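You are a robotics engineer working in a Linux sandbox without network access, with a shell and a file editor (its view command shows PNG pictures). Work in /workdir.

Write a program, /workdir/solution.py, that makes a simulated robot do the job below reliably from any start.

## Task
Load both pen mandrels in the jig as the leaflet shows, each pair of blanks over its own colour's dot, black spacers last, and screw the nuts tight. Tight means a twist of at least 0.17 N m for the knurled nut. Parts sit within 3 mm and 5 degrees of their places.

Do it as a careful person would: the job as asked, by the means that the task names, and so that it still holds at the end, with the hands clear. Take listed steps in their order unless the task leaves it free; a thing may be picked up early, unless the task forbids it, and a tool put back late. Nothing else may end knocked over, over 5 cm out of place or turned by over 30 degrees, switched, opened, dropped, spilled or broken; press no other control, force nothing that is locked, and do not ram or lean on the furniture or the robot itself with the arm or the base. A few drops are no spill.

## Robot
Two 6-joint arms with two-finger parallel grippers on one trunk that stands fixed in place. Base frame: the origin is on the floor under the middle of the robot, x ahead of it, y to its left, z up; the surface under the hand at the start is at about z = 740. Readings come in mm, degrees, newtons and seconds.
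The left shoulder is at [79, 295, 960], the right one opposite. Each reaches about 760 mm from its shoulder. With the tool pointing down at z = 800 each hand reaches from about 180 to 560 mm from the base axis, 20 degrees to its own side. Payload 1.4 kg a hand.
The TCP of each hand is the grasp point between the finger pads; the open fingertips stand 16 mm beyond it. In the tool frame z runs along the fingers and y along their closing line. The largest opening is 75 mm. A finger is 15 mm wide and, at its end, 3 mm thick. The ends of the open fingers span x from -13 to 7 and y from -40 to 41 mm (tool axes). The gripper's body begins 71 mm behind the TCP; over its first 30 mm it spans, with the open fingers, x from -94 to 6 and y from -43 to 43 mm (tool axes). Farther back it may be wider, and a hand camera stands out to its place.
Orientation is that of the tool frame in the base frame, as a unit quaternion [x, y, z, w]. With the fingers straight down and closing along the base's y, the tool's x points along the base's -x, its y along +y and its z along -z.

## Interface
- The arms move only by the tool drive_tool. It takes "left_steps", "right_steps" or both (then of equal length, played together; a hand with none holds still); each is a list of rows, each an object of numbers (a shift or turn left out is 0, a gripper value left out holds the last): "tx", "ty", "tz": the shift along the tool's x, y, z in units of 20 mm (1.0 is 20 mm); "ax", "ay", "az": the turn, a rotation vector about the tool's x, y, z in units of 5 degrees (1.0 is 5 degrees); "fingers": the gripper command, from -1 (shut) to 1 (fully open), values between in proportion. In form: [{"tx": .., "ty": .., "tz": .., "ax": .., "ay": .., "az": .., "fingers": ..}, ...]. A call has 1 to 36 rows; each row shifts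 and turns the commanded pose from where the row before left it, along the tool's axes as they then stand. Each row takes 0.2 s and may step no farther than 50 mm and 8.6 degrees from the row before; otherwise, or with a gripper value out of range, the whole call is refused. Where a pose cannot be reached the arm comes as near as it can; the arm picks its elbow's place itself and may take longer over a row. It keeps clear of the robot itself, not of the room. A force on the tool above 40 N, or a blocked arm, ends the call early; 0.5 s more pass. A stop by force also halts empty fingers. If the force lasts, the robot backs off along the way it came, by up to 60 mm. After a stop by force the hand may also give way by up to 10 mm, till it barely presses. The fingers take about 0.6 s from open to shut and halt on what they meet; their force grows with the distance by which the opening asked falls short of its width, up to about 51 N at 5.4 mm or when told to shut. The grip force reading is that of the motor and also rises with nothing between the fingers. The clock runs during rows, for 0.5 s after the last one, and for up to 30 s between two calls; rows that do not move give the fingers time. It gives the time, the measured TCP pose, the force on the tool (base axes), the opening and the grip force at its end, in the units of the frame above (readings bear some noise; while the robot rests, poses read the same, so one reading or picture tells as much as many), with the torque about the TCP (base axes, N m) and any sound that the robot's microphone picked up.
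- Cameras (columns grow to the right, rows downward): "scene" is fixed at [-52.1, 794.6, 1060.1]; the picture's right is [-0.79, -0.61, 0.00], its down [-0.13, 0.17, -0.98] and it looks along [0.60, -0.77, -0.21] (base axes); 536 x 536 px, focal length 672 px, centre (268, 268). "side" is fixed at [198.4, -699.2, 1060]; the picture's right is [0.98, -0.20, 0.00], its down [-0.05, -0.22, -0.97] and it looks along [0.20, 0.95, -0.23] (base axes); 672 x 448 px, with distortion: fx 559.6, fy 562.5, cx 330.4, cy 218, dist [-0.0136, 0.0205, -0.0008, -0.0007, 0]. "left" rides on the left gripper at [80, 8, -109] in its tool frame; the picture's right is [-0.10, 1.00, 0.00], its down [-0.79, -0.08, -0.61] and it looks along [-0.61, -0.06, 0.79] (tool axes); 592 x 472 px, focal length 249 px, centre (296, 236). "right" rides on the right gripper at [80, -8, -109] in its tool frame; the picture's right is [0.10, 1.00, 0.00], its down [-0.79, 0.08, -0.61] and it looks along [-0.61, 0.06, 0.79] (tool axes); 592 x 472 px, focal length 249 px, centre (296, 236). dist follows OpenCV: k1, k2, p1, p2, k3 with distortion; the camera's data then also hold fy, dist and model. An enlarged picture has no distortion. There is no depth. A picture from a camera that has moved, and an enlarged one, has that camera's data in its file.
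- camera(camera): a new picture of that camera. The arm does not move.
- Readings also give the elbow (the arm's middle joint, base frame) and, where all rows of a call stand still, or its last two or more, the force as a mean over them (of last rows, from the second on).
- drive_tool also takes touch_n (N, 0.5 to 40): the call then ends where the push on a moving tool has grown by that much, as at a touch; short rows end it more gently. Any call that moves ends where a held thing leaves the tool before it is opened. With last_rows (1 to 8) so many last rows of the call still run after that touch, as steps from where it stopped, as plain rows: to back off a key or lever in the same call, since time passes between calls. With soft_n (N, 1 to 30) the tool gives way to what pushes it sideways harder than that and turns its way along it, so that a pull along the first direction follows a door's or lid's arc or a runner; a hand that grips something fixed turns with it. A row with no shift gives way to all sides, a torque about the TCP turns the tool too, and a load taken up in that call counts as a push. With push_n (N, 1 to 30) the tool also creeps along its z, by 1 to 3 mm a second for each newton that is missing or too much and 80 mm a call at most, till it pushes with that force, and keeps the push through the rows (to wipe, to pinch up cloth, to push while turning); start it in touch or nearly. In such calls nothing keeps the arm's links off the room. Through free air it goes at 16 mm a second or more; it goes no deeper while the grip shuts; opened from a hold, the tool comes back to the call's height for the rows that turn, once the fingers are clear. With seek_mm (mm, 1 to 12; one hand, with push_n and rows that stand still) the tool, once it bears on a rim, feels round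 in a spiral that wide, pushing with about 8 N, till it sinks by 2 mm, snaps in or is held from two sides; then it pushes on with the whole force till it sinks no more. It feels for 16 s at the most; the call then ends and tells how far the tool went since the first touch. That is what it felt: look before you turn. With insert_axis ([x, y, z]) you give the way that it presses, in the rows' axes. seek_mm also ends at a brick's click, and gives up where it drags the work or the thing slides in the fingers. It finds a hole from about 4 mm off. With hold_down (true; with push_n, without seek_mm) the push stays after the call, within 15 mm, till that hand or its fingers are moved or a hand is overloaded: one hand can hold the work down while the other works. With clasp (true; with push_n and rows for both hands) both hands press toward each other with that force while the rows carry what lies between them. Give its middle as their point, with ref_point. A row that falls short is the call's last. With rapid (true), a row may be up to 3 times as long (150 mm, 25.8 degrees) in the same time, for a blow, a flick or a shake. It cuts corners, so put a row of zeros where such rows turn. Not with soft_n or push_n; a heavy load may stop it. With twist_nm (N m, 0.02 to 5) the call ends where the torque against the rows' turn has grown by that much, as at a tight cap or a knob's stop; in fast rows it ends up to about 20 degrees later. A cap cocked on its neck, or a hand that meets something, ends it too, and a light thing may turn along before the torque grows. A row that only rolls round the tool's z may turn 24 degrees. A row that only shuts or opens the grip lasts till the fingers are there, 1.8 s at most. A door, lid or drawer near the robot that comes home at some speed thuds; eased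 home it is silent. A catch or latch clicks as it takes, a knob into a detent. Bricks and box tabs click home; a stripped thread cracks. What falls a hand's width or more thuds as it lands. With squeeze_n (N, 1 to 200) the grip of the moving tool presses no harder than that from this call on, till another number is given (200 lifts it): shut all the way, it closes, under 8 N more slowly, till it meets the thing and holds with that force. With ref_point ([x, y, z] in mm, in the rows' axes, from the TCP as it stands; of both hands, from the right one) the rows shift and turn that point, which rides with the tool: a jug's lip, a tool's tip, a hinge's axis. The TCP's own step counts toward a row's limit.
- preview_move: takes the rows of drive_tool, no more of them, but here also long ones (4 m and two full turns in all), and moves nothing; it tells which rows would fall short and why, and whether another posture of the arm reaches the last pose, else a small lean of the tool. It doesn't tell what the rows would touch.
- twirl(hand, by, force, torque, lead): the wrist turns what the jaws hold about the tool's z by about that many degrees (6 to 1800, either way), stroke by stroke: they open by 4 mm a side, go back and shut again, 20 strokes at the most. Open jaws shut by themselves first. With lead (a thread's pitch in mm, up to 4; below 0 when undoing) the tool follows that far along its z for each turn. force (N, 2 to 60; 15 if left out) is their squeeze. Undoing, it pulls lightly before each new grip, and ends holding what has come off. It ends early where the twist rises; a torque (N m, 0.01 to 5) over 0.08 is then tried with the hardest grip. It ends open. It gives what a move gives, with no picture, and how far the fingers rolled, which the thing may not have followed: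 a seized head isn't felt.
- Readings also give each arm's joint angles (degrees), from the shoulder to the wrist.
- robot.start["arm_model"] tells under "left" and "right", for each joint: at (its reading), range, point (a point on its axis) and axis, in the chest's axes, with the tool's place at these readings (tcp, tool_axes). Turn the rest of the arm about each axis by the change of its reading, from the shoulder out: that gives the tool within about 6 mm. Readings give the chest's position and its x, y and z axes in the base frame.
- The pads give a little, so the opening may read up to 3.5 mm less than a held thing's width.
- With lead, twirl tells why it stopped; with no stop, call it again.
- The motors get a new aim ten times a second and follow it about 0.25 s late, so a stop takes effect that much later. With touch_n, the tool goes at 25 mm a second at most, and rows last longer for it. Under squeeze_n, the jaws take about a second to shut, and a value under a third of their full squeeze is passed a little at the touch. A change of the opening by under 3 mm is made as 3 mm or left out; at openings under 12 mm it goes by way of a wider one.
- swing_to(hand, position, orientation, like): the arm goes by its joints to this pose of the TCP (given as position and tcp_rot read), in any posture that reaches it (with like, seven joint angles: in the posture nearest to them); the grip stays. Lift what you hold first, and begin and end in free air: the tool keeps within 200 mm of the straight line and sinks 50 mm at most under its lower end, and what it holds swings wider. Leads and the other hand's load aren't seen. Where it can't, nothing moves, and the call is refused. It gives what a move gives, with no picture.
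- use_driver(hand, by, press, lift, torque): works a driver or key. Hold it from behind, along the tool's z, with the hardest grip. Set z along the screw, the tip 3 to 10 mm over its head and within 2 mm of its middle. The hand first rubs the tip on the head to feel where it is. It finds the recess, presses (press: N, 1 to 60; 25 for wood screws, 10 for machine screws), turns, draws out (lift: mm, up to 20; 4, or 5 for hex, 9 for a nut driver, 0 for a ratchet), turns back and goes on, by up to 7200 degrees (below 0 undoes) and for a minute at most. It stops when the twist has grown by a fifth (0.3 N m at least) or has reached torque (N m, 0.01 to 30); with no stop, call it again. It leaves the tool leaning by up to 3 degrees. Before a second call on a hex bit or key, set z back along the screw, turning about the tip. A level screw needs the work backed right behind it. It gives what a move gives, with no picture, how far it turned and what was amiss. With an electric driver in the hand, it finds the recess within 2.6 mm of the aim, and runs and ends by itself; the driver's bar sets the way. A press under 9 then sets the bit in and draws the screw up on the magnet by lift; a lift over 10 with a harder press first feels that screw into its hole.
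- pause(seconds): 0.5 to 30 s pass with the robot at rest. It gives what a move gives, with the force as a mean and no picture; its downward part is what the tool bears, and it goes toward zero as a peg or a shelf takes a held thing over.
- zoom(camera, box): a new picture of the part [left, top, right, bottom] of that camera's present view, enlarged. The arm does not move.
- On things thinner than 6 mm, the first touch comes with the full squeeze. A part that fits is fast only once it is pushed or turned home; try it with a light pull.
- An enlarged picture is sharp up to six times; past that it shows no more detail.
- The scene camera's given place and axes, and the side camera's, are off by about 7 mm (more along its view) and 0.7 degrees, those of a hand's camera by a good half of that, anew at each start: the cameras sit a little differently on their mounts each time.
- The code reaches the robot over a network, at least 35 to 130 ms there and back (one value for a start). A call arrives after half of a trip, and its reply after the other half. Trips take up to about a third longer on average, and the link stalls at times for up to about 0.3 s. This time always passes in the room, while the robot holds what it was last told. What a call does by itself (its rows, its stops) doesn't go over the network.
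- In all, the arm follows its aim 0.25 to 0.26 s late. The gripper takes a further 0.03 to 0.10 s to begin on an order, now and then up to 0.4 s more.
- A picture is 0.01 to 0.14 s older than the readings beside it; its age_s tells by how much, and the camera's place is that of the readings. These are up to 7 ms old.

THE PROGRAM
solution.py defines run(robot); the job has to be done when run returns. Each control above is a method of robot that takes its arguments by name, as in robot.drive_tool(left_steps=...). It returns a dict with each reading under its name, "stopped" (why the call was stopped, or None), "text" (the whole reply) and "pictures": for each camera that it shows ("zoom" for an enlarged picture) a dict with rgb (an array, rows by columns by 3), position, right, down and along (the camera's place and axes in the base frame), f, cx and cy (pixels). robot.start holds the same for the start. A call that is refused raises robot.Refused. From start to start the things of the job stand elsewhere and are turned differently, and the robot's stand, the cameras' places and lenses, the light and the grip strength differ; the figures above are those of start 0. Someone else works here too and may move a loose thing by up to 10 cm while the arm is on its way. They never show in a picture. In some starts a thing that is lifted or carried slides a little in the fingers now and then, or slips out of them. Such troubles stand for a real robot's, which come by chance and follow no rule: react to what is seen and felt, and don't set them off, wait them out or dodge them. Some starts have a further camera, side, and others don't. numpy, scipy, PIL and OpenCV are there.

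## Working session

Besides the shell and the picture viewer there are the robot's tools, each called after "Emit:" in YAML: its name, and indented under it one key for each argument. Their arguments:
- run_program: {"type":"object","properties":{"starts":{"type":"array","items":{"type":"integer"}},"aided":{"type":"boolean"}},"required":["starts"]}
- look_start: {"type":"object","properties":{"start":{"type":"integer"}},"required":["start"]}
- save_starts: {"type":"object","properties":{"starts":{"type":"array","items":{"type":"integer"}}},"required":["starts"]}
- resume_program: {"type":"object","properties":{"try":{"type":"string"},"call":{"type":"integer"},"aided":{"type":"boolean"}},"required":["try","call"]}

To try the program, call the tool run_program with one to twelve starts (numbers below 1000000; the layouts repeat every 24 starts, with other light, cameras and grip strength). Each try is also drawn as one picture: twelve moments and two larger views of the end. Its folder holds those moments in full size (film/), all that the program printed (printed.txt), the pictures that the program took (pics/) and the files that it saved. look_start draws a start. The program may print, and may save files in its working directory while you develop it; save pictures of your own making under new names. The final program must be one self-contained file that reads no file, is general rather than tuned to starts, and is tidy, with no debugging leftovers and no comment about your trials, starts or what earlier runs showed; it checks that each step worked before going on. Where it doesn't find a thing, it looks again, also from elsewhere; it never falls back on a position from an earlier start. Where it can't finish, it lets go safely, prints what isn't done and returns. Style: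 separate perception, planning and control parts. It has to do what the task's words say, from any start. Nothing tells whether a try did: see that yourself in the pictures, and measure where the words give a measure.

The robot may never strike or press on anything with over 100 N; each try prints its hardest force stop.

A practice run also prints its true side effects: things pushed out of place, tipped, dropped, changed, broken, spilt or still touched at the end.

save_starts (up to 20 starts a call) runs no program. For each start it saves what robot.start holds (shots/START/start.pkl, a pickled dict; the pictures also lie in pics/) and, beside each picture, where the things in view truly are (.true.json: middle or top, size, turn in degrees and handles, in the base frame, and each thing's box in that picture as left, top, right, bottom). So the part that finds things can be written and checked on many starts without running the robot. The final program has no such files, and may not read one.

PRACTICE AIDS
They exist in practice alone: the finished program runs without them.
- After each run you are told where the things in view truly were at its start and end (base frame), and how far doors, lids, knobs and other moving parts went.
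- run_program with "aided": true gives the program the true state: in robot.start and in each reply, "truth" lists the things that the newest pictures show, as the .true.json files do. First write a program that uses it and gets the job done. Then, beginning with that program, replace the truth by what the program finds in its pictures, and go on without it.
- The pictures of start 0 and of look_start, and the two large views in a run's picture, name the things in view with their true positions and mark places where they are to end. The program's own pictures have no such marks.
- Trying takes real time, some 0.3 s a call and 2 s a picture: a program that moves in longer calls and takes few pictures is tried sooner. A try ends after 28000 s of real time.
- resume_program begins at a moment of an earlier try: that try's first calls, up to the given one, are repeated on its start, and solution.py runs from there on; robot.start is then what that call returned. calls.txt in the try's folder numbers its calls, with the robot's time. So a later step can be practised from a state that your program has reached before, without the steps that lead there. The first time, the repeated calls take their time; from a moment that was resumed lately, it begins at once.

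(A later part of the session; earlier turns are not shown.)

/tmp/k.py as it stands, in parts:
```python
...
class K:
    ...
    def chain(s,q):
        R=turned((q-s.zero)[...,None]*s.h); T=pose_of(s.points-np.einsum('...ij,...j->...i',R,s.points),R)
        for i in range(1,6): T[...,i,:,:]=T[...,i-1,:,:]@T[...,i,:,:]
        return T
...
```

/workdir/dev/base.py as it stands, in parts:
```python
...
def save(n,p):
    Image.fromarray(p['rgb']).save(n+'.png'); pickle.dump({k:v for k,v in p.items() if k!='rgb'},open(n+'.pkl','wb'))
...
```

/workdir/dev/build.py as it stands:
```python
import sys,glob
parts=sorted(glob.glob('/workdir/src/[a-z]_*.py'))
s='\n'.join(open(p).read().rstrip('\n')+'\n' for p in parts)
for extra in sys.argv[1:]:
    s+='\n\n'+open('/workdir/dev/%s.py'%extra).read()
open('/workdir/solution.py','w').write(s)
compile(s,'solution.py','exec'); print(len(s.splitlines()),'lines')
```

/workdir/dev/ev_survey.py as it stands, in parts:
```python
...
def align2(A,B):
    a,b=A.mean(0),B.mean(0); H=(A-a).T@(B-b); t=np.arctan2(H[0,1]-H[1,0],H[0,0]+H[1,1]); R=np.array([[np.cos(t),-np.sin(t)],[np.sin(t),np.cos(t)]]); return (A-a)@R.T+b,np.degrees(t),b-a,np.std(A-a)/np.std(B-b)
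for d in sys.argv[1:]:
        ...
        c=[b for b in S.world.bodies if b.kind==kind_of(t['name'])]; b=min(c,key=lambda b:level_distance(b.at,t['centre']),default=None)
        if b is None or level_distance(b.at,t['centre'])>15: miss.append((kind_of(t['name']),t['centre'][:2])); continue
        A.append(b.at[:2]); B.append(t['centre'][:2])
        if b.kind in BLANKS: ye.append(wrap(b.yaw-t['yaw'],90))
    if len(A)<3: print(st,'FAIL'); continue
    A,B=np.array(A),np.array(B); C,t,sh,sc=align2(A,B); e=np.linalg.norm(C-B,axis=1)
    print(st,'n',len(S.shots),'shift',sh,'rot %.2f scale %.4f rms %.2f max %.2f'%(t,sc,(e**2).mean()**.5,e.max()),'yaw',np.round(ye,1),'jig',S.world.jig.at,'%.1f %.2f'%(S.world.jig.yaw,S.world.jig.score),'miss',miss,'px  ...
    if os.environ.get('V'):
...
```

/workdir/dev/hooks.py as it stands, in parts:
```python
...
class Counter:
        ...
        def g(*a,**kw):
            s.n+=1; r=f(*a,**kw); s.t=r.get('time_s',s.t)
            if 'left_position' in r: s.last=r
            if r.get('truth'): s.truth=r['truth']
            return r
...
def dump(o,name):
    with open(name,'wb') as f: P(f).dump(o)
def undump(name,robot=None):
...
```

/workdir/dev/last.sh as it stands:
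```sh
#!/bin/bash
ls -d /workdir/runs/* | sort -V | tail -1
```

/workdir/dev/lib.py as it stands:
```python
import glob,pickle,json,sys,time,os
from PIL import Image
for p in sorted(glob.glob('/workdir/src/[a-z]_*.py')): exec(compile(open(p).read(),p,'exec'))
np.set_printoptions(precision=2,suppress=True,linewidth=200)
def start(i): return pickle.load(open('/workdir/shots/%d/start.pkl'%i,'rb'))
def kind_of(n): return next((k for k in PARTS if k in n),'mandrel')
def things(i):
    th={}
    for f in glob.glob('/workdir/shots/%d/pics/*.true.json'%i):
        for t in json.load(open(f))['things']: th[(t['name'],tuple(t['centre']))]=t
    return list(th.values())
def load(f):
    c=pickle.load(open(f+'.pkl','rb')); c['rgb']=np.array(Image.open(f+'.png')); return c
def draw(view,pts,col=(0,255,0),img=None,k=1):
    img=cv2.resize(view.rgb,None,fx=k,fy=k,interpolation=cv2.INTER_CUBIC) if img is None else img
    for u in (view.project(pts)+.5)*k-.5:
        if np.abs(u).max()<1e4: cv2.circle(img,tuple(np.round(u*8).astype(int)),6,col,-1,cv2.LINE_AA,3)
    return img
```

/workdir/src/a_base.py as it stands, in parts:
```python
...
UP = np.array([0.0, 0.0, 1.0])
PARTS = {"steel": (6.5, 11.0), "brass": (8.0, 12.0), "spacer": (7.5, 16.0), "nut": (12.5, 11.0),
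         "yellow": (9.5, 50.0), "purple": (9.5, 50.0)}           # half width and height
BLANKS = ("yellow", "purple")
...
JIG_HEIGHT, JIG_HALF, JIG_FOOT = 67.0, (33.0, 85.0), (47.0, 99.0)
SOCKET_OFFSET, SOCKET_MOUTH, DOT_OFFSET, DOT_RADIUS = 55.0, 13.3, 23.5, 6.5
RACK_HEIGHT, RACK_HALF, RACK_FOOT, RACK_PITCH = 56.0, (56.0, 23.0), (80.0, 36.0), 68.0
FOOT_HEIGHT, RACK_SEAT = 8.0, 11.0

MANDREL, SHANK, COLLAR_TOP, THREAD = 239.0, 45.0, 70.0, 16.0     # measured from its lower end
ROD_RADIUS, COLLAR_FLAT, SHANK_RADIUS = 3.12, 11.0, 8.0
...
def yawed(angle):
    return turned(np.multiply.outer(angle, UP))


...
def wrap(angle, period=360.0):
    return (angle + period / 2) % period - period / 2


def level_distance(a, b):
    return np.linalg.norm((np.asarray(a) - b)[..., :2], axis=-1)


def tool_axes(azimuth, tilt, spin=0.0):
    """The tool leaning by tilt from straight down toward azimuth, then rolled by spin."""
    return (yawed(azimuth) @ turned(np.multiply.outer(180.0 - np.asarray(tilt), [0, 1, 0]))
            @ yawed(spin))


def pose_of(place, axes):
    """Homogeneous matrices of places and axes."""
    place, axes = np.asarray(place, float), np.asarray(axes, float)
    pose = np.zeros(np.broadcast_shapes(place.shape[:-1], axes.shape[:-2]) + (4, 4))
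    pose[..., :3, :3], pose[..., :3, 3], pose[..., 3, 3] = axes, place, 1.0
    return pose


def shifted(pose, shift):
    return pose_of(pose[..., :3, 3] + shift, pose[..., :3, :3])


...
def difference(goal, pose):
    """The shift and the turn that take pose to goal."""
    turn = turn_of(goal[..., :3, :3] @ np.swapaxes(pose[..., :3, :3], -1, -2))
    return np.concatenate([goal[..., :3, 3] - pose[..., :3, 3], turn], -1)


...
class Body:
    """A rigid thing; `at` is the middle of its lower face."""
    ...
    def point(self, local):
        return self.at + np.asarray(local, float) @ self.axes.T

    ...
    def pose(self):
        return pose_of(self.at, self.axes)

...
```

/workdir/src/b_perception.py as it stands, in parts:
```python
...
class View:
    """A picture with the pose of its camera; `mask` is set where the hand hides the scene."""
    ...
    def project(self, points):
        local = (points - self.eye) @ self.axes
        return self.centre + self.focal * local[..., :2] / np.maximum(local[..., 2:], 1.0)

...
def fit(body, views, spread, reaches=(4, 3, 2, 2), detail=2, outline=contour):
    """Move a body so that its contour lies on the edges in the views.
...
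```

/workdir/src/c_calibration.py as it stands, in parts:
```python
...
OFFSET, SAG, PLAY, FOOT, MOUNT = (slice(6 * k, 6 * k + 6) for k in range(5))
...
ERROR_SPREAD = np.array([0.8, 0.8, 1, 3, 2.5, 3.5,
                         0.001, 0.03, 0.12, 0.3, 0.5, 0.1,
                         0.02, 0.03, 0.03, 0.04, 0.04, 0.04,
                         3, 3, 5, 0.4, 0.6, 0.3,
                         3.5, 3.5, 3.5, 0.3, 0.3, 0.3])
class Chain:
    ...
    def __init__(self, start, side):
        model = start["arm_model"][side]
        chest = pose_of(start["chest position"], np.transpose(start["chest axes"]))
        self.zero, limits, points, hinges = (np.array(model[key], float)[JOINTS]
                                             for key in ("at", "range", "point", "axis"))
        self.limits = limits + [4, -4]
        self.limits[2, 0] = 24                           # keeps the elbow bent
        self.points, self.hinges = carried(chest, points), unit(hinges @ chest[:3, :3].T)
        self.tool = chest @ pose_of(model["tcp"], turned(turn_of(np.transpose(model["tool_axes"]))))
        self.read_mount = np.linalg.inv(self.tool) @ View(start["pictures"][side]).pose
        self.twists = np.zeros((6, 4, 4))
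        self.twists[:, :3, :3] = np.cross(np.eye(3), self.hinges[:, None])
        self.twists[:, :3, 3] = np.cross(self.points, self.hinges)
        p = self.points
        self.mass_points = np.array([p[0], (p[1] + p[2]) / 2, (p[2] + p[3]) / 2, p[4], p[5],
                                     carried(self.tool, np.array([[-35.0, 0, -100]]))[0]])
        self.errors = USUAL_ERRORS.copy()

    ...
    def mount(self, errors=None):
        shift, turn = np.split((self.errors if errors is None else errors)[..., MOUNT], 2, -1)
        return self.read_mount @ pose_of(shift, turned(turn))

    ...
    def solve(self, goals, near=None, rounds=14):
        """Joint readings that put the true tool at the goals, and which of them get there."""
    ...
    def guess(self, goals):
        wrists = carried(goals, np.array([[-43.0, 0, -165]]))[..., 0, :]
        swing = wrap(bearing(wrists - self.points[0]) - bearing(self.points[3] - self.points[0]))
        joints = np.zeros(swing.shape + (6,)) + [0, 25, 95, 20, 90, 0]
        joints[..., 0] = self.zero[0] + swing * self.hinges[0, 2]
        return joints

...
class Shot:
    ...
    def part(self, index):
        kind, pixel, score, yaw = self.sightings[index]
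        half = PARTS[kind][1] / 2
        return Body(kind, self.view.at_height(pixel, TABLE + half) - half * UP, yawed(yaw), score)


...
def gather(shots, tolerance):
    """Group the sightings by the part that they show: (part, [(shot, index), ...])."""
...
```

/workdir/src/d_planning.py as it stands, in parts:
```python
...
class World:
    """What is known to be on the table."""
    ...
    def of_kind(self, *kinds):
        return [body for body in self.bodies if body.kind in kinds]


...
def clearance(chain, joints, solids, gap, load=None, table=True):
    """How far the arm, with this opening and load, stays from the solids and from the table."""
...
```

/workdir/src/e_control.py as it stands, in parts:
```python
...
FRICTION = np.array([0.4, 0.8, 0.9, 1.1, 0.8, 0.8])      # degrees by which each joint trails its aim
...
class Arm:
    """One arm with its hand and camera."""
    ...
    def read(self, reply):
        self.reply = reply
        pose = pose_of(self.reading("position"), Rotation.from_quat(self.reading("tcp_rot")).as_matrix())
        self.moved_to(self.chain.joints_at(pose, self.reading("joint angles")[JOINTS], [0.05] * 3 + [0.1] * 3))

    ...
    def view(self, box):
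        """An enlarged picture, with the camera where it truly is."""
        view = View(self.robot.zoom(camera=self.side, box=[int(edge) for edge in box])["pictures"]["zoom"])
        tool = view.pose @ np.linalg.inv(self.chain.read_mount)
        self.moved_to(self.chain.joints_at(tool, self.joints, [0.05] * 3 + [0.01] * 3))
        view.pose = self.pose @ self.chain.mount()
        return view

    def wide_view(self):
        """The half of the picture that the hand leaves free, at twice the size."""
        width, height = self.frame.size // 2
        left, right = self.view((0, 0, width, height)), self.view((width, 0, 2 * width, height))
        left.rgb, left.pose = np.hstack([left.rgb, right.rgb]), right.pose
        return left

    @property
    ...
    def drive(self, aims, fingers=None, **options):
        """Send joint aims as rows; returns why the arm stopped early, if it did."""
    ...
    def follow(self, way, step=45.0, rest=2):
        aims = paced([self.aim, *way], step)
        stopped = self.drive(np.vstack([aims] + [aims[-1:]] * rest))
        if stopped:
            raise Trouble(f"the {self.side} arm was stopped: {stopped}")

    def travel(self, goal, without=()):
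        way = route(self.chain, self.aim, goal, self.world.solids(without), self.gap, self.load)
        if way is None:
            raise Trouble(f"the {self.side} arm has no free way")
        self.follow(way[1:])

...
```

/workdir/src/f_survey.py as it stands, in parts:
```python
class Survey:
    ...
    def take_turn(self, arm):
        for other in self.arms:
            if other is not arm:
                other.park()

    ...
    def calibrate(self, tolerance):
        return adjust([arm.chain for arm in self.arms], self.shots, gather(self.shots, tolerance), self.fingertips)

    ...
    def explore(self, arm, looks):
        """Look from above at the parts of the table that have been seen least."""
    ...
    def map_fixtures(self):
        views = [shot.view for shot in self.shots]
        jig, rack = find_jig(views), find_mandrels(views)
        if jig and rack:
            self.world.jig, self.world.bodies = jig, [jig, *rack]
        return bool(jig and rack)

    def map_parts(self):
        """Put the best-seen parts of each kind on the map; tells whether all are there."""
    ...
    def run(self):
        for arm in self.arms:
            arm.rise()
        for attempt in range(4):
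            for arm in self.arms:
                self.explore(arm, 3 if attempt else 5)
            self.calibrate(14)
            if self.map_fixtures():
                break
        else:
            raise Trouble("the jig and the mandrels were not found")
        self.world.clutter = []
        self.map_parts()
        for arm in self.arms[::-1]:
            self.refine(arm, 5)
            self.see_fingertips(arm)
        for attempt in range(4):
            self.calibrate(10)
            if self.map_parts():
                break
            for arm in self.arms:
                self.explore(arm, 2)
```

View /tmp/a.png

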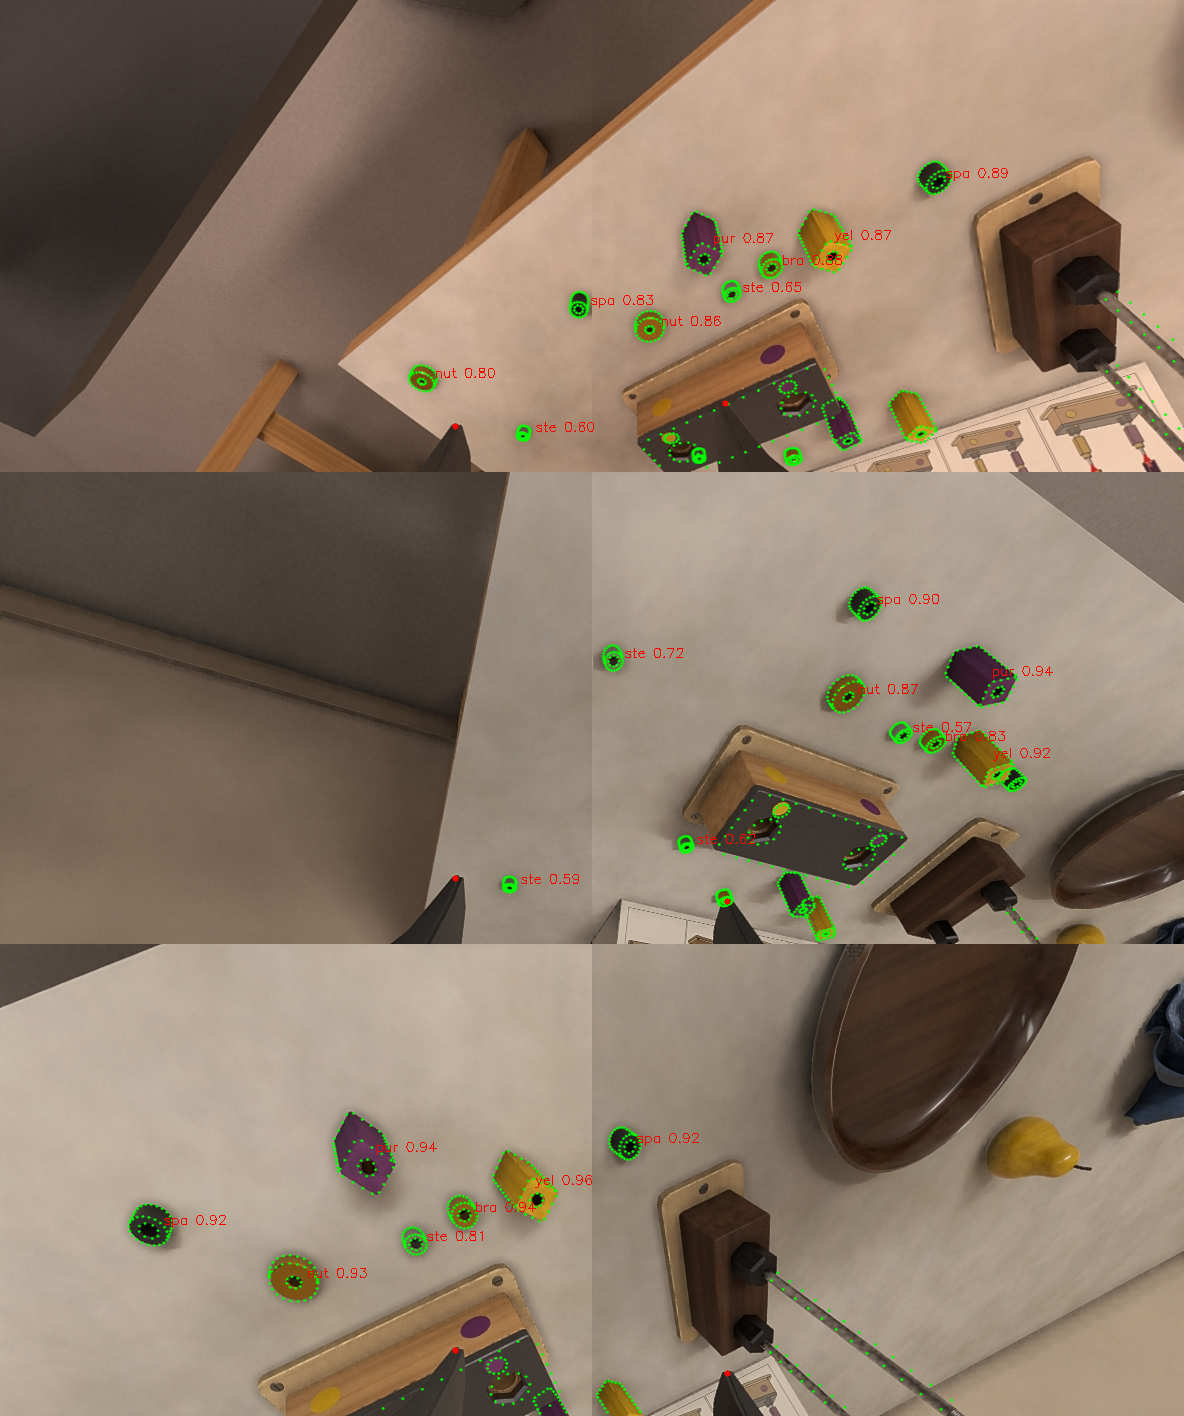

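```bash
cd /workdir; python3 - <<'E'
s=open('dev/ev_survey.py').read()
s=s.replace(">15: miss",">28: miss").replace("        A.append(b.at[:2])","        if b.kind=='mandrel': M.append((b.at[:2],t['centre'][:2])); continue\n        A.append(b.at[:2])").replace("ye=[];","ye=[];M=[];")
s=s.replace("np.std(A-a)/np.std(B-b)","np.std(A-a)/np.std(B-b),lambda X:(X-a)@R.T+b").replace("C,t,sh,sc=","C,t,sh,sc,f=").replace("'jig',S.world.jig.at,","'mand',np.array([f(a)-b for a,b in M]).ravel().round(1),'jig',f(S.world.jig.at[:2]).round(1),'%.1f'%S.world.jig.at[2],")
open('dev/ev_survey.py','w').write(s)
E
python3 dev/ev_survey.py runs/010_*
cat > /tmp/t.py <<'E'
exec(open('/workdir/dev/ev_survey.py').read().split('for d in')[0])
for d in sys.argv[1:]:
  st=int(d.split('start')[1]); T=[t for t in things(st) if 'mandrel' not in t['name']]
  for name,sp in (('base',{}),('z15',{20:15}),('loose',{18:10,19:10,20:15,21:1,22:1.5,23:1}),('off',{20:15,0:2,1:2,2:2}),('sag',{20:15,7:.2,8:.5,9:1,10:1})):
    S=undump(d+'/survey.pkl'); E0=ERROR_SPREAD.copy()
    for k,v in sp.items(): ERROR_SPREAD[k]=v
    px=S.calibrate(10); px=S.calibrate(10); G=[g for g,m in gather(S.shots,10) if len(m)>1]; ERROR_SPREAD[:]=E0
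    A=np.array([min([g for g in G if g.kind==kind_of(t['name'])],key=lambda g:level_distance(g.at,t['centre'])).at[:2] for t in T]); B=np.array([t['centre'][:2] for t in T])
    C,t,sh,sc,f=align2(A,B); e=np.linalg.norm(C-B,axis=1)
    print(st,name,'px %.2f scale %.4f rms %.2f'%(px,sc,(e**2).mean()**.5),sh,*[np.r_[a.chain.errors[FOOT],a.chain.errors[1:3]] for a in S.arms])
E
python3 /tmp/t.py runs/010_*
```

```text
0 n 20 shift [ 5.35 -1.42] rot 0.00 scale 0.9982 rms 0.48 max 0.82 yaw [-0.9 -0.2 -0.3 -0.1] mand [ 4.5 13.8  4.6 12.5] jig [490.4 103.9] 739.9 0.5 0.89 miss [] px 0.44 minscore 0.71
14 n 20 shift [14.73  5.86] rot 0.10 scale 0.9977 rms 0.67 max 1.18 yaw [-0.3 -0.2 -0.3  0.6] mand [0.8 2.4 4.1 3.9] jig [541.5  52.4] 740.5 -0.0 0.86 miss [] px 0.55 minscore 0.37
4 n 26 shift [11.56  1.69] rot -0.07 scale 0.9998 rms 0.39 max 0.71 yaw [ 0.3  0.2 -2.7  1.4] mand [ 7.9  2.6  6.1 -3.8] jig [ 453.2 -382.5] 739.9 -44.9 0.84 miss [] px 0.57 minscore 0.45
0 base px 0.44 scale 0.9982 rms 0.52 [ 5.39 -1.44] [-0.2  -0.29 -1.02 -0.11 -1.52 -0.08  0.88  0.15] [ 0.2   0.28 -0.96  0.05 -1.08  0.06 -0.09  1.41]
0 z15 px 0.43 scale 0.9982 rms 0.52 [ 5.38 -1.43] [-0.2  -0.29 -1.09 -0.11 -1.52 -0.08  0.88  0.15] [ 0.2   0.28 -1.02  0.05 -1.08  0.06 -0.09  1.41]
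0 loose px 0.42 scale 0.9981 rms 0.53 [ 5.28 -1.57] [-0.41 -0.34 -1.45 -0.12 -1.59 -0.37  0.88  0.15] [ 0.49  0.23 -1.15  0.06 -1.11  0.31 -0.08  1.41]
0 off px 0.42 scale 0.9984 rms 0.51 [ 5.37 -1.19] [-0.05 -0.26 -1.11 -0.11 -1.53 -0.02  0.95  0.11] [ 0.06  0.26 -1.    0.04 -1.09  0.01 -0.14  1.54]
0 sag px 0.41 scale 0.9978 rms 0.55 [ 5.54 -1.4 ] [-0.2  -0.37 -0.98 -0.12 -1.52 -0.08  0.8   0.11] [ 0.21  0.36 -1.05  0.07 -1.1   0.06 -0.15  1.56]
14 base px 0.55 scale 0.9973 rms 0.73 [14.92  5.78] [ 0.07  1.28 -5.99  0.05 -1.08  0.05  0.03 -0.38] [-0.09 -1.28 -4.37 -0.43 -1.25 -0.04  0.43 -1.27]
14 z15 px 0.55 scale 0.9970 rms 0.75 [14.98  5.83] [ 0.06  1.22 -6.33  0.04 -1.11  0.05  0.02 -0.41] [-0.08 -1.22 -4.78 -0.41 -1.27 -0.04  0.41 -1.3 ]
14 loose px 0.55 scale 0.9974 rms 0.69 [14.83  6.01] [ 0.06  1.26 -6.5   0.01 -1.17  0.23  0.08 -0.44] [-0.27 -1.22 -4.56 -0.5  -1.27 -0.2   0.36 -1.32]
14 off px 0.53 scale 0.9972 rms 0.73 [14.78  5.51] [-0.01  1.3  -6.38  0.04 -1.13  0.01  0.05 -0.47] [-0.01 -1.3  -4.84 -0.38 -1.32 -0.01  0.61 -1.59]
14 sag px 0.54 scale 0.9968 rms 0.77 [15.08  5.79] [ 0.03  1.02 -6.72  0.03 -1.17  0.05 -0.09 -0.48] [-0.05 -1.02 -5.2  -0.48 -1.23 -0.04  0.19 -1.71]
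4 base px 0.57 scale 0.9994 rms 0.46 [11.64  1.57] [ 0.21  0.63 -4.24 -0.06 -1.34  0.05  0.39  0.64] [-0.21 -0.63 -0.73  0.08 -0.71 -0.03  0.08  0.78]
4 z15 px 0.57 scale 0.9994 rms 0.45 [11.63  1.51] [ 0.21  0.59 -5.02 -0.08 -1.37  0.05  0.34  0.62] [-0.21 -0.59 -0.76  0.07 -0.71 -0.03  0.09  0.78]
4 loose px 0.56 scale 0.9994 rms 0.44 [11.85  1.87] [ 0.41  0.73 -5.46 -0.19 -1.48  0.21  0.48  0.6 ] [-0.31 -0.72 -0.67  0.08 -0.7  -0.16  0.07  0.78]
4 off px 0.57 scale 0.9992 rms 0.45 [11.45  1.38] [ 0.04  0.61 -4.73 -0.1  -1.39  0.01  0.42  0.73] [-0.04 -0.61 -0.83  0.07 -0.71 -0.    0.07  0.89]
4 sag px 0.57 scale 0.9994 rms 0.45 [11.65  1.49] [ 0.2   0.58 -4.79 -0.12 -1.4   0.05  0.36  0.78] [-0.2  -0.58 -0.76  0.08 -0.71 -0.03  0.07  0.83]
```

```bash
cd /workdir; cat >> src/d_planning.py <<'E'


# ---- Grips and transfers ---------------------------------------------------------------

AZIMUTHS = np.arange(0.0, 360.0, 10.0)
JAW_ROOM = 6.0                                           # between each open finger and the thing


@dataclass(frozen=True)
class Grip:
    """The tool leans by tilt from a thing's axis; its point pinch lies on that axis at height."""
    tilt: float
    height: float
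    pinch: tuple
    cost: float = 0.0

    def tool(self, azimuth):
        """The tool's pose in the thing's axes."""
        axes = tool_axes(azimuth, self.tilt)
        return pose_of(self.height * UP - axes @ self.pinch, axes)


def grips_for(body):
    if body.kind == "mandrel":
        return [Grip(tilt, height, (-1, 0, 3), abs(tilt - 62) / 10 + (height - 105) / 40)
                for tilt in (57, 62, 68, 75) for height in (105, 135)]
    if body.kind in BLANKS:
        return [Grip(tilt, height, (0, 0, 7), abs(tilt - 48) / 8 + abs(height - 30) / 10)
                for tilt, height in ((30, 30), (37, 30), (43, 30), (48, 30), (52, 38), (43, 38), (57, 42))]
    lift = 1.5 if body.kind == "spacer" else 0.0
    return [Grip(tilt, 8.2 + lift, (1.5, 0, 12), abs(tilt - 45) / 8) for tilt in (25, 32, 39, 45, 49)]


def width_of(body):
    return 2 * (ROD_RADIUS if body.kind == "mandrel" else PARTS[body.kind][0])


def stance_costs(chain, poses, rises, solids, gap):
    """What it costs to work at each tool pose, going straight up and down over rises; inf if barred."""
    costs, rows = np.zeros(poses.shape[:-2]), np.ones(poses.shape[:-2], bool)
    joints = chain.guess(poses)
    for rise, least in rises:
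        joints[rows], reached = chain.solve(shifted(poses[rows], rise * UP), joints[rows], 10)
        rows[rows] = reached
        if not rows.any():
            break
        room = clearance(chain, joints[rows], solids, gap, table=False)
        slack = np.minimum(joints[rows] - chain.limits[:, 0], chain.limits[:, 1] - joints[rows]).min(-1)
        costs[rows] += 6 / np.clip(room - least + 1, 0.1, 14) + 3 / (np.minimum(slack, 15) + 1)
        rows[rows] = (room > least) & (slack > 1)
        if not rows.any():
            break
    return np.where(rows, costs + (np.abs(joints[..., 4] - 90) / 45) ** 2, np.inf)


def hover_height(body, grip):
    """How far above its grip the hand first stops."""
    return 0.0 if body.kind == "mandrel" else body.height - grip.height + 22


def pick_costs(chain, world, body, grips, without=()):
    """Costs of taking a body up, or of putting it down, by grip and azimuth."""
    solids, costs = world.solids((body, *without)), np.full((len(grips), len(AZIMUTHS)), np.inf)
    columns = AZIMUTHS % (90 if body.kind in BLANKS else 10) == 0
    poses = body.pose @ np.array([grip.tool(AZIMUTHS[columns]) for grip in grips])
    high = max(hover_height(body, grip) for grip in grips)
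    rises = ((0, 8), (RACK_HEIGHT, 8)) if body.kind == "mandrel" else ((0, 3), (high / 2, 3), (high, 9))
    costs[:, columns] = stance_costs(chain, poses, rises, solids, width_of(body) + 2 * JAW_ROOM)
    return costs + np.c_[[grip.cost for grip in grips]]


def fit_costs(chain, world, body, grips, stack):
    """Costs of fitting a body at its place in the jig, by grip and by azimuth from the jig's x."""
    poses = pose_of(stack.entry(body), world.jig.axes) @ np.array([grip.tool(AZIMUTHS) for grip in grips])
    depth = min(stack.entry(body)[2] - stack.seat(body)[2], 80)
    solids = world.solids((body, *stack.bodies))
    costs = stance_costs(chain, poses, ((12, 10), (-depth / 2, 8), (-depth, 6)), solids, width_of(body) + 2 * JAW_ROOM)
    if body.kind in BLANKS:
        costs += 6 * (AZIMUTHS % 90 > 0) + np.abs(wrap(AZIMUTHS, 90)) / 10
    return costs


class Stack:
    """One socket of the jig and what stands in it, from the mandrel up."""

    def __init__(self, jig, side):
        self.colour, self.bodies = jig.colours[side > 0], []
        self.socket = jig.point([0, side * SOCKET_OFFSET, JIG_HEIGHT])

    def entry(self, body):
        """Where the body's lower face meets the socket or the rod."""
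        return self.bodies[0].top if self.bodies and body.kind != "mandrel" else self.socket

    def seat(self, body):
        if body.kind == "mandrel":
            return self.socket - (SHANK + SOCKET_DEPTH) * UP
        return self.bodies[0].point([0, 0, COLLAR_TOP + sum(part.height for part in self.bodies[1:])])


@dataclass(eq=False)
class Transfer:
    """One arm takes a body with a grip and brings it to a stack, or to a spot on the table."""
    arm: object
    body: Body
    grip: Grip
    taking: float                                        # azimuths, in the body's and in the goal's axes
    leaving: float
    goal: object
    cost: float


def best_transfer(arm, body, grips, taking, leaving, goal):
    """The cheapest pairing of the costs of taking a body and of leaving it."""
    costs = taking[:, :, None] + leaving[:, None, :]
    if body.kind == "mandrel":                           # its hexagon has to meet the socket's
        costs = costs + np.where((AZIMUTHS[:, None] - AZIMUTHS - HEX_TURN) % 60 == 0, 0, np.inf)
    grip, first, second = np.unravel_index(costs.argmin(), costs.shape)
    return Transfer(arm, body, grips[grip], AZIMUTHS[first], AZIMUTHS[second], goal, costs.min())


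def direct_transfer(arms, world, bodies, stack, without=()):
    """The best way to bring one of the bodies to the stack in one go; None if there is none."""
    options = []
    for arm, body in product(arms, bodies):
        grips = grips_for(body)
        taking = pick_costs(arm.chain, world, body, grips, without)
        if np.isfinite(taking).any():
            options.append(best_transfer(arm, body, grips, taking, fit_costs(arm.chain, world, body, grips, stack), stack))
    return min((option for option in options if option.cost < np.inf), key=lambda option: option.cost, default=None)
E
sed -i 's/^FOOT_HEIGHT, RACK_SEAT = 8.0, 11.0/FOOT_HEIGHT, RACK_SEAT = 8.0, 11.0\nSOCKET_DEPTH, HEX_TURN = 11.0, 0.0/' src/a_base.py
cat > dev/ev_plan.py <<'E'
exec(open('/workdir/dev/lib.py').read())
class Fake:
    def __init__(s,st): s.start=st
def world_of(st):
    W=World(); W.clutter=[]; T=things(st); M=[t for t in T if 'mandrel' in t['name']]; ax=yawed(M[0]['yaw']+90.); c=np.mean([t['centre'] for t in M],0)*[1,1,0]+740*UP
    W.jig=Body('jig',c+ax@[-30,-250,0],ax,colours=('yellow','purple')); W.bodies=[W.jig,Body('rack',c,ax)]
    for t in T:
        k=kind_of(t['name']); W.bodies.append(Body(k,np.r_[t['centre'][:2],751 if k=='mandrel' else 740.],ax if k=='mandrel' else yawed(float(t['yaw']))))
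    return W
if __name__=='__main__':
  for st in range(24):
    W=world_of(st); R=Fake(start(st)); arms=[Arm(R,h,W) for h in ('left','right')]; stacks=[Stack(W.jig,s) for s in (1,-1)]; out=[]; t=time.time()
    for kind in ('mandrel','steel','blank','brass','blank','steel','spacer','nut'):
        for S in stacks:
            k=S.colour if kind=='blank' else kind; c=[b for b in W.of_kind(k) if not any(b in s.bodies for s in stacks)]
            T=direct_transfer(arms,W,c,S)
            if T: b=T.body; out.append('%s%s%d'%(k[:2],T.arm.side[0].upper(),T.grip.tilt)+('*' if k in BLANKS and T.leaving%90 else ''))
            else:
                b=c[0]; out.append('[%s:%s/%s]'%(k[:2],''.join(a.side[0] for a in arms if any(np.isfinite(pick_costs(a.chain,W,x,grips_for(x))).any() for x in c)),''.join(a.side[0] for a in arms if np.isfinite(fit_costs(a.chain,W,b,grips_for(b),S)).any())))
            b.at=S.seat(b); b.axes=W.jig.axes; S.bodies.append(b)
    print(st,' '.join(out),'%.1fs'%(time.time()-t))
E
python3 dev/ev_plan.py
```

```text
0 maL62 maL62 stL45 stR45 puL48 yeR48 brL45 brL45 puL48 yeR48 stL45 stL45 spL45 spR45 nuL45 nuR45 2.6s
1 maR62 maL62 stL45 stL45 puR48 yeR48 brL45 brL45 puR48 yeR48 stR45 stR39 spL45 spR45 nuL45 nuL45 2.5s
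2 maR62 maR62 stL45 stL45 puR48 yeR48 brR45 brL45 puL48 yeR48 stR45 stR45 spL45 spL45 nuL45 nuR45 2.5s
3 maR62 maR62 stR45 stR45 puL48 yeR48 brL45 brL45 puL37 yeR48 stL45 stL45 spR45 spR45 nuL45 nuL45 2.2s
4 maR62 maR62 stR45 stR45 puR43 yeR48 brR45 brR39 puR43 yeR48 stR45 stR25 spR45 spR39 nuR45 nuR45 1.9s
5 maR62 maR62 stL45 stR45 puR48 yeR48 brR45 brL45 puL48 yeL48* stR45 [st:l/lr] spL45 spL45 nuR45 nuR45 2.3s
6 maR62 maR62 stL45 stR45 puR48 yeR48 brR45 brR45 [pu:l/lr] yeR48 stL45 stR45 spL45 spL45 nuL45 nuR45 2.3s
7 maR62 maR62 stR45 stL45 puR48 yeR37 brL45 brL45 puR48 yeR48 stR45 stR45 spL45 spL45 nuL45 nuR45 2.4s
8 maL62 maL62 stR45 stR45 puL48 yeL43 brR45 brR45 puL48 yeL48 stR45 stR49 spL45 spL32 nuR45 nuR45 2.7s
9 maR62 maR62 stR45 stL45 puL48 yeR48 brR45 brR45 puR48 yeR48 stL45 stR45 spL45 [sp:/lr] nuL45 nuR45 2.8s
10 maL62 maL62 stL45 stR45 puL48 yeL48 brL45 brL45 puL48 yeL48 stL45 stR45 spL45 [sp:/lr] nuL45 nuL45 2.3s
11 maR62 maR62 stR45 stR45 puL48 yeR48 brL45 brL45 puL48 yeL48 stL45 stR45 spL45 spR45 nuR45 nuR45 2.9s
12 maR62 maL62 stR45 stL45 puL48 yeR48 brR45 brR45 puL43 yeL30 stR45 stR45 spL45 spR45 nuL45 nuR45 2.7s
13 maR62 maL62 stR45 stR45 puL30 yeR48 brR45 brL45 puL30 yeL48 stR45 stR49 spL45 spL45 nuR45 nuR45 2.6s
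14 maL62 maL62 stL45 stR45 puL48 yeR48 brL45 brL49 [pu:/lr] [ye:/lr] stR49 stR49 spL45 spL45 nuL45 nuL45 2.1s
15 maR62 maR62 stR45 stR45 puR48 yeL48 brL45 brL45 puL48 yeL48 stL45 stR45 spL45 spL45 nuL45 nuL45 2.6s
16 maL62 maL62 stL45 stL45 puL48 yeL48 brL45 brR45 [pu:/l] [ye:l/lr] stL45 stR45 spL45 [sp:/lr] nuL45 nuL45 2.3s
17 maR62 maL62 stR45 stR45 puL48 yeL48 brL45 brL45 puL57 yeL48 stR45 stR45 spR45 spL45 nuL45 nuR45 2.6s
18 maR62 maR62 stL45 stL45 puR48 yeL48 brL45 brR45 puL48 yeL37* stL45 stL45 spR45 spL45 nuL45 nuR45 2.5s
19 maL62 maL62 stL45 stR45 puL48 yeR48 brR45 brR45 puL43 yeR48 stL45 stL45 spL45 spR45 nuL45 nuR45 2.7s
20 maR62 maR62 stR45 stR45 puL48 yeR48 brR45 brR45 puL48 yeR48 stR45 stR45 spL45 spR45 nuL45 nuR45 2.5s
21 maR62 maL62 stR45 stR45 puR52 yeL48 brL45 brR45 [pu:/lr] [ye:/lr] stR45 stR45 spL45 spR45 nuL45 nuL45 2.8s
22 maR62 maL62 stL45 stL45 puL48 yeR48 brL45 brL45 puL48 [ye:/lr] stL45 stL45 spL45 spL45 nuR45 nuR45 3.0s
23 maL62 maL62 stL45 stR45 puL48 yeR48 brL45 brL45 puL48 yeL57 stR49 stL39 spL45 spR45 nuL45 nuR45 2.3s
```

```bash
cd /workdir; python3 - <<'E'
s=open('src/e_control.py').read()
s=s.replace('''        left.rgb, left.pose = np.hstack([left.rgb, right.rgb]), right.pose
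        return left
''','''        gain = np.median((left.rgb[:, -1] + 1.0) / (right.rgb[:, 0] + 1.0), 0)
        halves = [left.rgb / np.maximum(gain, 1), right.rgb * np.minimum(gain, 1)]
        left.rgb, left.pose = np.hstack(halves).round().astype(np.uint8), right.pose
        return left

    def close_view(self, points, border=8.0):
        """An enlarged picture of these points, with a border in mm."""
        frame = self.frame
        pixels = frame.project(points)
        reach = np.ptp(pixels, axis=0) / 2 + border * frame.focal / frame.depth(points).min()
        half = frame.size / 2 * np.clip((2 * reach / frame.size).max(), 1 / 6, 1)
        middle = np.clip((pixels.min(0) + pixels.max(0)) / 2, half, frame.size - half)
        return self.view(np.r_[middle - half, middle + half].round())
''')
open('src/e_control.py','w').write(s)
s=open('src/f_survey.py').read()
s=s.replace('''            if self.map_parts():
                break
            for arm in self.arms:
                self.explore(arm, 2)
''','''            if self.map_fixtures() and self.map_parts():
                break
            for arm in self.arms:
                self.explore(arm, 2)
''')
open('src/f_survey.py','w').write(s)
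E
cat > dev/x_settle.py <<'E'
def run(robot):
    robot=Counter(robot); f={184.5:0,164.0:14,216.0:4}[round(robot.start['time_s']*2)/2]; S=undump('/workdir/runs/010_start%d/survey.pkl'%f,robot); S.map_fixtures(); S.map_parts(); W=S.world; rng=np.random.default_rng(0); log=[]
    for arm in S.arms:
        S.take_turn(arm); best=[]
        for b in W.of_kind('brass','nut'):
            g=grips_for(b); c=pick_costs(arm.chain,W,b,g); i,j=np.unravel_index(c.argmin(),c.shape); best.append((c.min()-level_distance(b.at,arm.chain.points[0])/150,b,g[i],AZIMUTHS[j]))
        _,b,g,az=min(best,key=lambda x:x[0]); T=shifted(b.pose@g.tool(az),45*UP); q=arm.chain.solve(T)[0]; arm.travel(q); print(arm.side,b.kind,b.at,q)
        for name,(a0,a1,n) in dict(a=(2.25,.7,10),b=(4,1.2,12),c=(3.2,1.8,8)).items():
            for k in range(5):
                arm.follow([q+rng.choice([-1,1],6)*[1.2,1.5,1.5,2.5,2.5,2.5]],rest=0); arm.follow([q],rest=0); bias=np.zeros(6)
                for it in range(3):
                    sg=rng.choice([-1,1]); A=np.r_[np.linspace(a0,a1,n)*(-1)**np.arange(n)*sg,0,0][:,None]*FRICTION
                    arm.drive(q+bias+A); arm.play=np.zeros(6); v=arm.close_view(b.middle[None],16); v.pose=arm.chain.pose(arm.joints)@arm.chain.mount()
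                    m=fit(b,[v],[3,3,3,0,0,0],(20,10,5,3,2),3); e=arm.joints-q
                    log.append((arm.side,name,k,it,sg,e,difference(arm.chain.pose(arm.joints),T),(m.at-b.at)@yawed(b.yaw+az))); bias=bias-e*.8
    pickle.dump(log,open('log.pkl','wb')); Image.fromarray(v.rgb).save('v.png')
E
python3 dev/build.py hooks x_settle; tail -2 runs/010_start0/calls.txt runs/010_start14/calls.txt 2>/dev/null || tail -n2 runs/010_start0/calls.txt runs/010_start14/calls.txt
```

```text
1492 lines
==> runs/010_start0/calls.txt <==
72 184.6 s zoom
73 184.7 s zoom

==> runs/010_start14/calls.txt <==
70 164.1 s zoom
71 164.2 s zoom
```

Emit:
resume_program:
  try: "runs/010_start0"
  call: 73

```text
start 0: the program crashed; ended at 197 s after 4 calls; force stops 0; side effects: none; picture: runs/011_start0/film.png
truly, at the start (base frame, mm): pen mandrel middle [486.0, 350.0, 871.0], turned -90.0 degrees; steel bushing middle [390.0, 17.0, 745.0], turned -148.0 degrees; purple pen blank middle [404.0, 116.0, 765.0], turned -113.0 degrees; brass bushing middle [403.0, -38.0, 746.0], turned -87.0 degrees; purple pen blank middle [300.0, 341.0, 765.0], turned -142.0 degrees; steel bushing middle [318.0, -14.0, 745.0], turned 45.0 degrees; black spacer middle [289.0, -52.0, 748.0], turned -99.0 degrees; pen mandrel middle [554.0, 350.0, 871.0], turned -90.0 degrees; steel bushing middle [366.0, -24.0, 745.0], turned 74.0 degrees; yellow pen blank middle [395.0, 262.0, 765.0], turned 150.0 degrees; brass bushing middle [395.0, 177.0, 746.0], turned -77.0 degrees; yellow pen blank middle [338.0, 39.0, 765.0], turned -7.0 degrees; steel bushing middle [334.0, 80.0, 745.0], turned -108.0 degrees; black spacer middle [454.0, -39.0, 748.0], turned -95.0 degrees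; knurled nut middle [298.0, -175.0, 745.0], turned 119.0 degrees; knurled nut middle [407.0, -80.0, 745.0], turned -141.0 degrees
truly, at the end (base frame, mm): pen mandrel middle [486.0, 350.0, 871.0], turned -90.0 degrees; steel bushing middle [390.0, 17.0, 745.0], turned -148.0 degrees; purple pen blank middle [404.0, 116.0, 765.0], turned -113.0 degrees; brass bushing middle [403.0, -38.0, 746.0], turned -87.0 degrees; purple pen blank middle [300.0, 341.0, 765.0], turned -142.0 degrees; steel bushing middle [318.0, -14.0, 745.0], turned 45.0 degrees; black spacer middle [289.0, -52.0, 748.0], turned -99.0 degrees; pen mandrel middle [554.0, 350.0, 871.0], turned -90.0 degrees; steel bushing middle [366.0, -24.0, 745.0], turned 74.0 degrees; yellow pen blank middle [395.0, 262.0, 765.0], turned 150.0 degrees; brass bushing middle [395.0, 177.0, 746.0], turned -77.0 degrees; yellow pen blank middle [338.0, 39.0, 765.0], turned -7.0 degrees; steel bushing middle [334.0, 80.0, 745.0], turned -108.0 degrees; black spacer middle [454.0, -39.0, 748.0], turned -95.0 degrees; knurled nut middle [298.0, -175.0, 745.0], turned 119.0 degrees; knurled nut middle [407.0, -80.0, 745.0], turned -141.0 degrees
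left nut [ 292.64 -172.91  740.  ] [ 63.86  38.49 103.84  -9.28  89.68   2.48]
Traceback (most recent call last):
  File "solution.py", line 1489, in run
    arm.drive(q+bias+A); arm.play=np.zeros(6); v=arm.close_view(b.middle[None],16); v.pose=arm.chain.pose(arm.joints)@arm.chain.mount()
    ~~~~~~~~~^^^^^^^^^^
  File "solution.py", line 1285, in drive
    self.read(self.robot.drive_tool(**{f"{self.side}_steps": rows}, **options))
              ~~~~~~~~~~~~~~~~~~~~~^^^^^^^^^^^^^^^^^^^^^^^^^^^^^^^^^^^^^^^^^^^
  File "solution.py", line 1449, in g
    s.n+=1; r=f(*a,**kw); s.t=r.get('time_s',s.t)
              ~^^^^^^^^^
Refused: row 2 steps farther than a row can; nothing moved
```

```bash
cd /workdir; wc -l src/*; python3 - <<'E'
s=open('dev/x_settle.py').read()
s=s.replace("dict(a=(2.25,.7,10),b=(4,1.2,12),c=(3.2,1.8,8)).items()","dict(a=(2.4,1.0,10,1),b=(4,1.2,12,1),c=(3.2,1.8,8,1),d=(2.25,.7,8,2)).items()").replace("(a0,a1,n) in","(a0,a1,n,rep) in")
s=s.replace("np.r_[np.linspace(a0,a1,n)*(-1)**np.arange(n)*sg,0,0][:,None]*FRICTION","np.r_[np.repeat(np.linspace(a0,a1,n)*(-1)**np.arange(n)*sg,rep),0,0][:,None]*FRICTION*[1,1,-1,1,1,1]").replace("arm.drive(q+bias+A)","arm.drive(q+bias+A,rapid=True)")
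open('dev/x_settle.py','w').write(s)
E
python3 dev/build.py hooks x_settle
```

```text
  153 src/a_base.py
  505 src/b_perception.py
  212 src/c_calibration.py
  325 src/d_planning.py
  121 src/e_control.py
  117 src/f_survey.py
 1433 total
1492 lines
```

Emit:
resume_program:
  try: "runs/010_start0"
  call: 73

```text
start 0: the program crashed; ended at 200 s after 4 calls; force stops 0; side effects: none; picture: runs/012_start0/film.png
truly, at the start (base frame, mm): pen mandrel middle [486.0, 350.0, 871.0], turned -90.0 degrees; steel bushing middle [390.0, 17.0, 745.0], turned -148.0 degrees; purple pen blank middle [404.0, 116.0, 765.0], turned -113.0 degrees; brass bushing middle [403.0, -38.0, 746.0], turned -87.0 degrees; purple pen blank middle [300.0, 341.0, 765.0], turned -142.0 degrees; steel bushing middle [318.0, -14.0, 745.0], turned 45.0 degrees; black spacer middle [289.0, -52.0, 748.0], turned -99.0 degrees; pen mandrel middle [554.0, 350.0, 871.0], turned -90.0 degrees; steel bushing middle [366.0, -24.0, 745.0], turned 74.0 degrees; yellow pen blank middle [395.0, 262.0, 765.0], turned 150.0 degrees; brass bushing middle [395.0, 177.0, 746.0], turned -77.0 degrees; yellow pen blank middle [338.0, 39.0, 765.0], turned -7.0 degrees; steel bushing middle [334.0, 80.0, 745.0], turned -108.0 degrees; black spacer middle [454.0, -39.0, 748.0], turned -95.0 degrees; knurled nut middle [298.0, -175.0, 745.0], turned 119.0 degrees; knurled nut middle [407.0, -80.0, 745.0], turned -141.0 degrees
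truly, at the end (base frame, mm): pen mandrel middle [486.0, 350.0, 871.0], turned -90.0 degrees; steel bushing middle [390.0, 17.0, 745.0], turned -148.0 degrees; purple pen blank middle [404.0, 116.0, 765.0], turned -113.0 degrees; brass bushing middle [403.0, -38.0, 746.0], turned -87.0 degrees; purple pen blank middle [300.0, 341.0, 765.0], turned -142.0 degrees; steel bushing middle [318.0, -14.0, 745.0], turned 45.0 degrees; black spacer middle [289.0, -52.0, 748.0], turned -99.0 degrees; pen mandrel middle [554.0, 350.0, 871.0], turned -90.0 degrees; steel bushing middle [366.0, -24.0, 745.0], turned 74.0 degrees; yellow pen blank middle [395.0, 262.0, 765.0], turned 150.0 degrees; brass bushing middle [395.0, 177.0, 746.0], turned -77.0 degrees; yellow pen blank middle [338.0, 39.0, 765.0], turned -7.0 degrees; steel bushing middle [334.0, 80.0, 745.0], turned -108.0 degrees; black spacer middle [454.0, -39.0, 748.0], turned -95.0 degrees; knurled nut middle [298.0, -175.0, 745.0], turned 119.0 degrees; knurled nut middle [407.0, -80.0, 745.0], turned -141.0 degrees
left nut [ 292.64 -172.91  740.  ] [ 63.86  38.49 103.84  -9.28  89.68   2.48]
Traceback (most recent call last):
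  File "solution.py", line 1489, in run
    arm.drive(q+bias+A,rapid=True); arm.play=np.zeros(6); v=arm.close_view(b.middle[None],16); v.pose=arm.chain.pose(arm.joints)@arm.chain.mount()
                                                            ~~~~~~~~~~~~~~^^^^^^^^^^^^^^^^^^^
  File "solution.py", line 1256, in close_view
    frame = self.frame
            ^^^^^^^^^^
  File "solution.py", line 1266, in frame
    view = View(self.robot.start["pictures"][self.side])
                ~~~~~~~~~~~~~~~~~~~~~~~~~~~~^^^^^^^^^^^
KeyError: 'left'
```

```bash
cd /workdir; cat > /tmp/t.py <<'E'
exec(open('/workdir/dev/lib.py').read())
L=pickle.load(open(sys.argv[1]+'/log.pkl','rb'))
for side in ('left','right'):
  for name in sorted({l[1] for l in L}):
    for it in range(3):
        X=[l for l in L if l[0]==side and l[1]==name and l[3]==it]
        if not X: continue
        e=np.array([l[5] for l in X]); d=np.array([l[6][:3] for l in X]); m=np.array([l[7] for l in X])
        print(side[0],name,it,'q',e.mean(0),e.std(0),'tcp',d.mean(0),d.std(0),'cam',m.mean(0),m.std(0))
E
python3 /tmp/t.py $(dev/last.sh)
```

```text
Traceback (most recent call last):
  File "/tmp/t.py", line 2, in <module>
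    L=pickle.load(open(sys.argv[1]+'/log.pkl','rb'))
                  ~~~~^^^^^^^^^^^^^^^^^^^^^^^^^^^^^
FileNotFoundError: [Errno 2] No such file or directory: '/workdir/runs/012_start0/log.pkl'
```

```bash
cd /workdir; python3 - <<'E'
s=open('src/c_calibration.py').read()
s=s.replace('''        self.read_mount = np.linalg.inv(self.tool) @ View(start["pictures"][side]).pose
''','''        self.lens = View(start["pictures"][side])
        self.read_mount = np.linalg.inv(self.tool) @ self.lens.pose
''')
open('src/c_calibration.py','w').write(s)
s=open('src/e_control.py').read()
s=s.replace('''view = View(self.robot.start["pictures"][self.side])''','''view = copy(self.chain.lens)''')
open('src/e_control.py','w').write(s)
s=open('dev/x_settle.py').read()
s=s.replace("        S.take_turn(arm);","        arm.chain.lens=View(pickle.load(open('/workdir/shots/%d/start.pkl'%f,'rb'))['pictures'][arm.side]); S.take_turn(arm);")
open('dev/x_settle.py','w').write(s)
E
python3 dev/build.py hooks x_settle
```

```text
1493 lines
```

Emit:
resume_program:
  try: "runs/010_start0"
  call: 73

```text
start 0: the program ran to its end; ended at 738 s after 325 calls; force stops 0; side effects: none; picture: runs/013_start0/film.png
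truly, at the start (base frame, mm): pen mandrel middle [486.0, 350.0, 871.0], turned -90.0 degrees; steel bushing middle [390.0, 17.0, 745.0], turned -148.0 degrees; purple pen blank middle [404.0, 116.0, 765.0], turned -113.0 degrees; brass bushing middle [403.0, -38.0, 746.0], turned -87.0 degrees; purple pen blank middle [300.0, 341.0, 765.0], turned -142.0 degrees; steel bushing middle [318.0, -14.0, 745.0], turned 45.0 degrees; black spacer middle [289.0, -52.0, 748.0], turned -99.0 degrees; pen mandrel middle [554.0, 350.0, 871.0], turned -90.0 degrees; steel bushing middle [366.0, -24.0, 745.0], turned 74.0 degrees; yellow pen blank middle [395.0, 262.0, 765.0], turned 150.0 degrees; brass bushing middle [395.0, 177.0, 746.0], turned -77.0 degrees; yellow pen blank middle [338.0, 39.0, 765.0], turned -7.0 degrees; steel bushing middle [334.0, 80.0, 745.0], turned -108.0 degrees; black spacer middle [454.0, -39.0, 748.0], turned -95.0 degrees; knurled nut middle [298.0, -175.0, 745.0], turned 119.0 degrees; knurled nut middle [407.0, -80.0, 745.0], turned -141.0 degrees
truly, at the end (base frame, mm): pen mandrel middle [486.0, 350.0, 871.0], turned -90.0 degrees; steel bushing middle [390.0, 17.0, 745.0], turned -148.0 degrees; purple pen blank middle [405.0, 114.0, 765.0], turned -115.0 degrees; brass bushing middle [403.0, -38.0, 746.0], turned -87.0 degrees; purple pen blank middle [300.0, 341.0, 765.0], turned -142.0 degrees; steel bushing middle [318.0, -14.0, 745.0], turned 45.0 degrees; black spacer middle [289.0, -52.0, 748.0], turned -99.0 degrees; pen mandrel middle [554.0, 350.0, 871.0], turned -90.0 degrees; steel bushing middle [366.0, -24.0, 745.0], turned 74.0 degrees; yellow pen blank middle [395.0, 262.0, 765.0], turned 150.0 degrees; brass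 bushing middle [395.0, 177.0, 746.0], turned -77.0 degrees; yellow pen blank middle [338.0, 39.0, 765.0], turned -7.0 degrees; steel bushing middle [334.0, 80.0, 745.0], turned -108.0 degrees; black spacer middle [454.0, -39.0, 748.0], turned -95.0 degrees; knurled nut middle [298.0, -175.0, 745.0], turned 119.0 degrees; knurled nut middle [407.0, -80.0, 745.0], turned -141.0 degrees
left nut [ 292.64 -172.91  740.  ] [ 63.86  38.49 103.84  -9.28  89.68   2.48]
right brass [389.8 177.8 740. ] [ 61.03  53.84  73.42  14.77 116.56  30.21]
```

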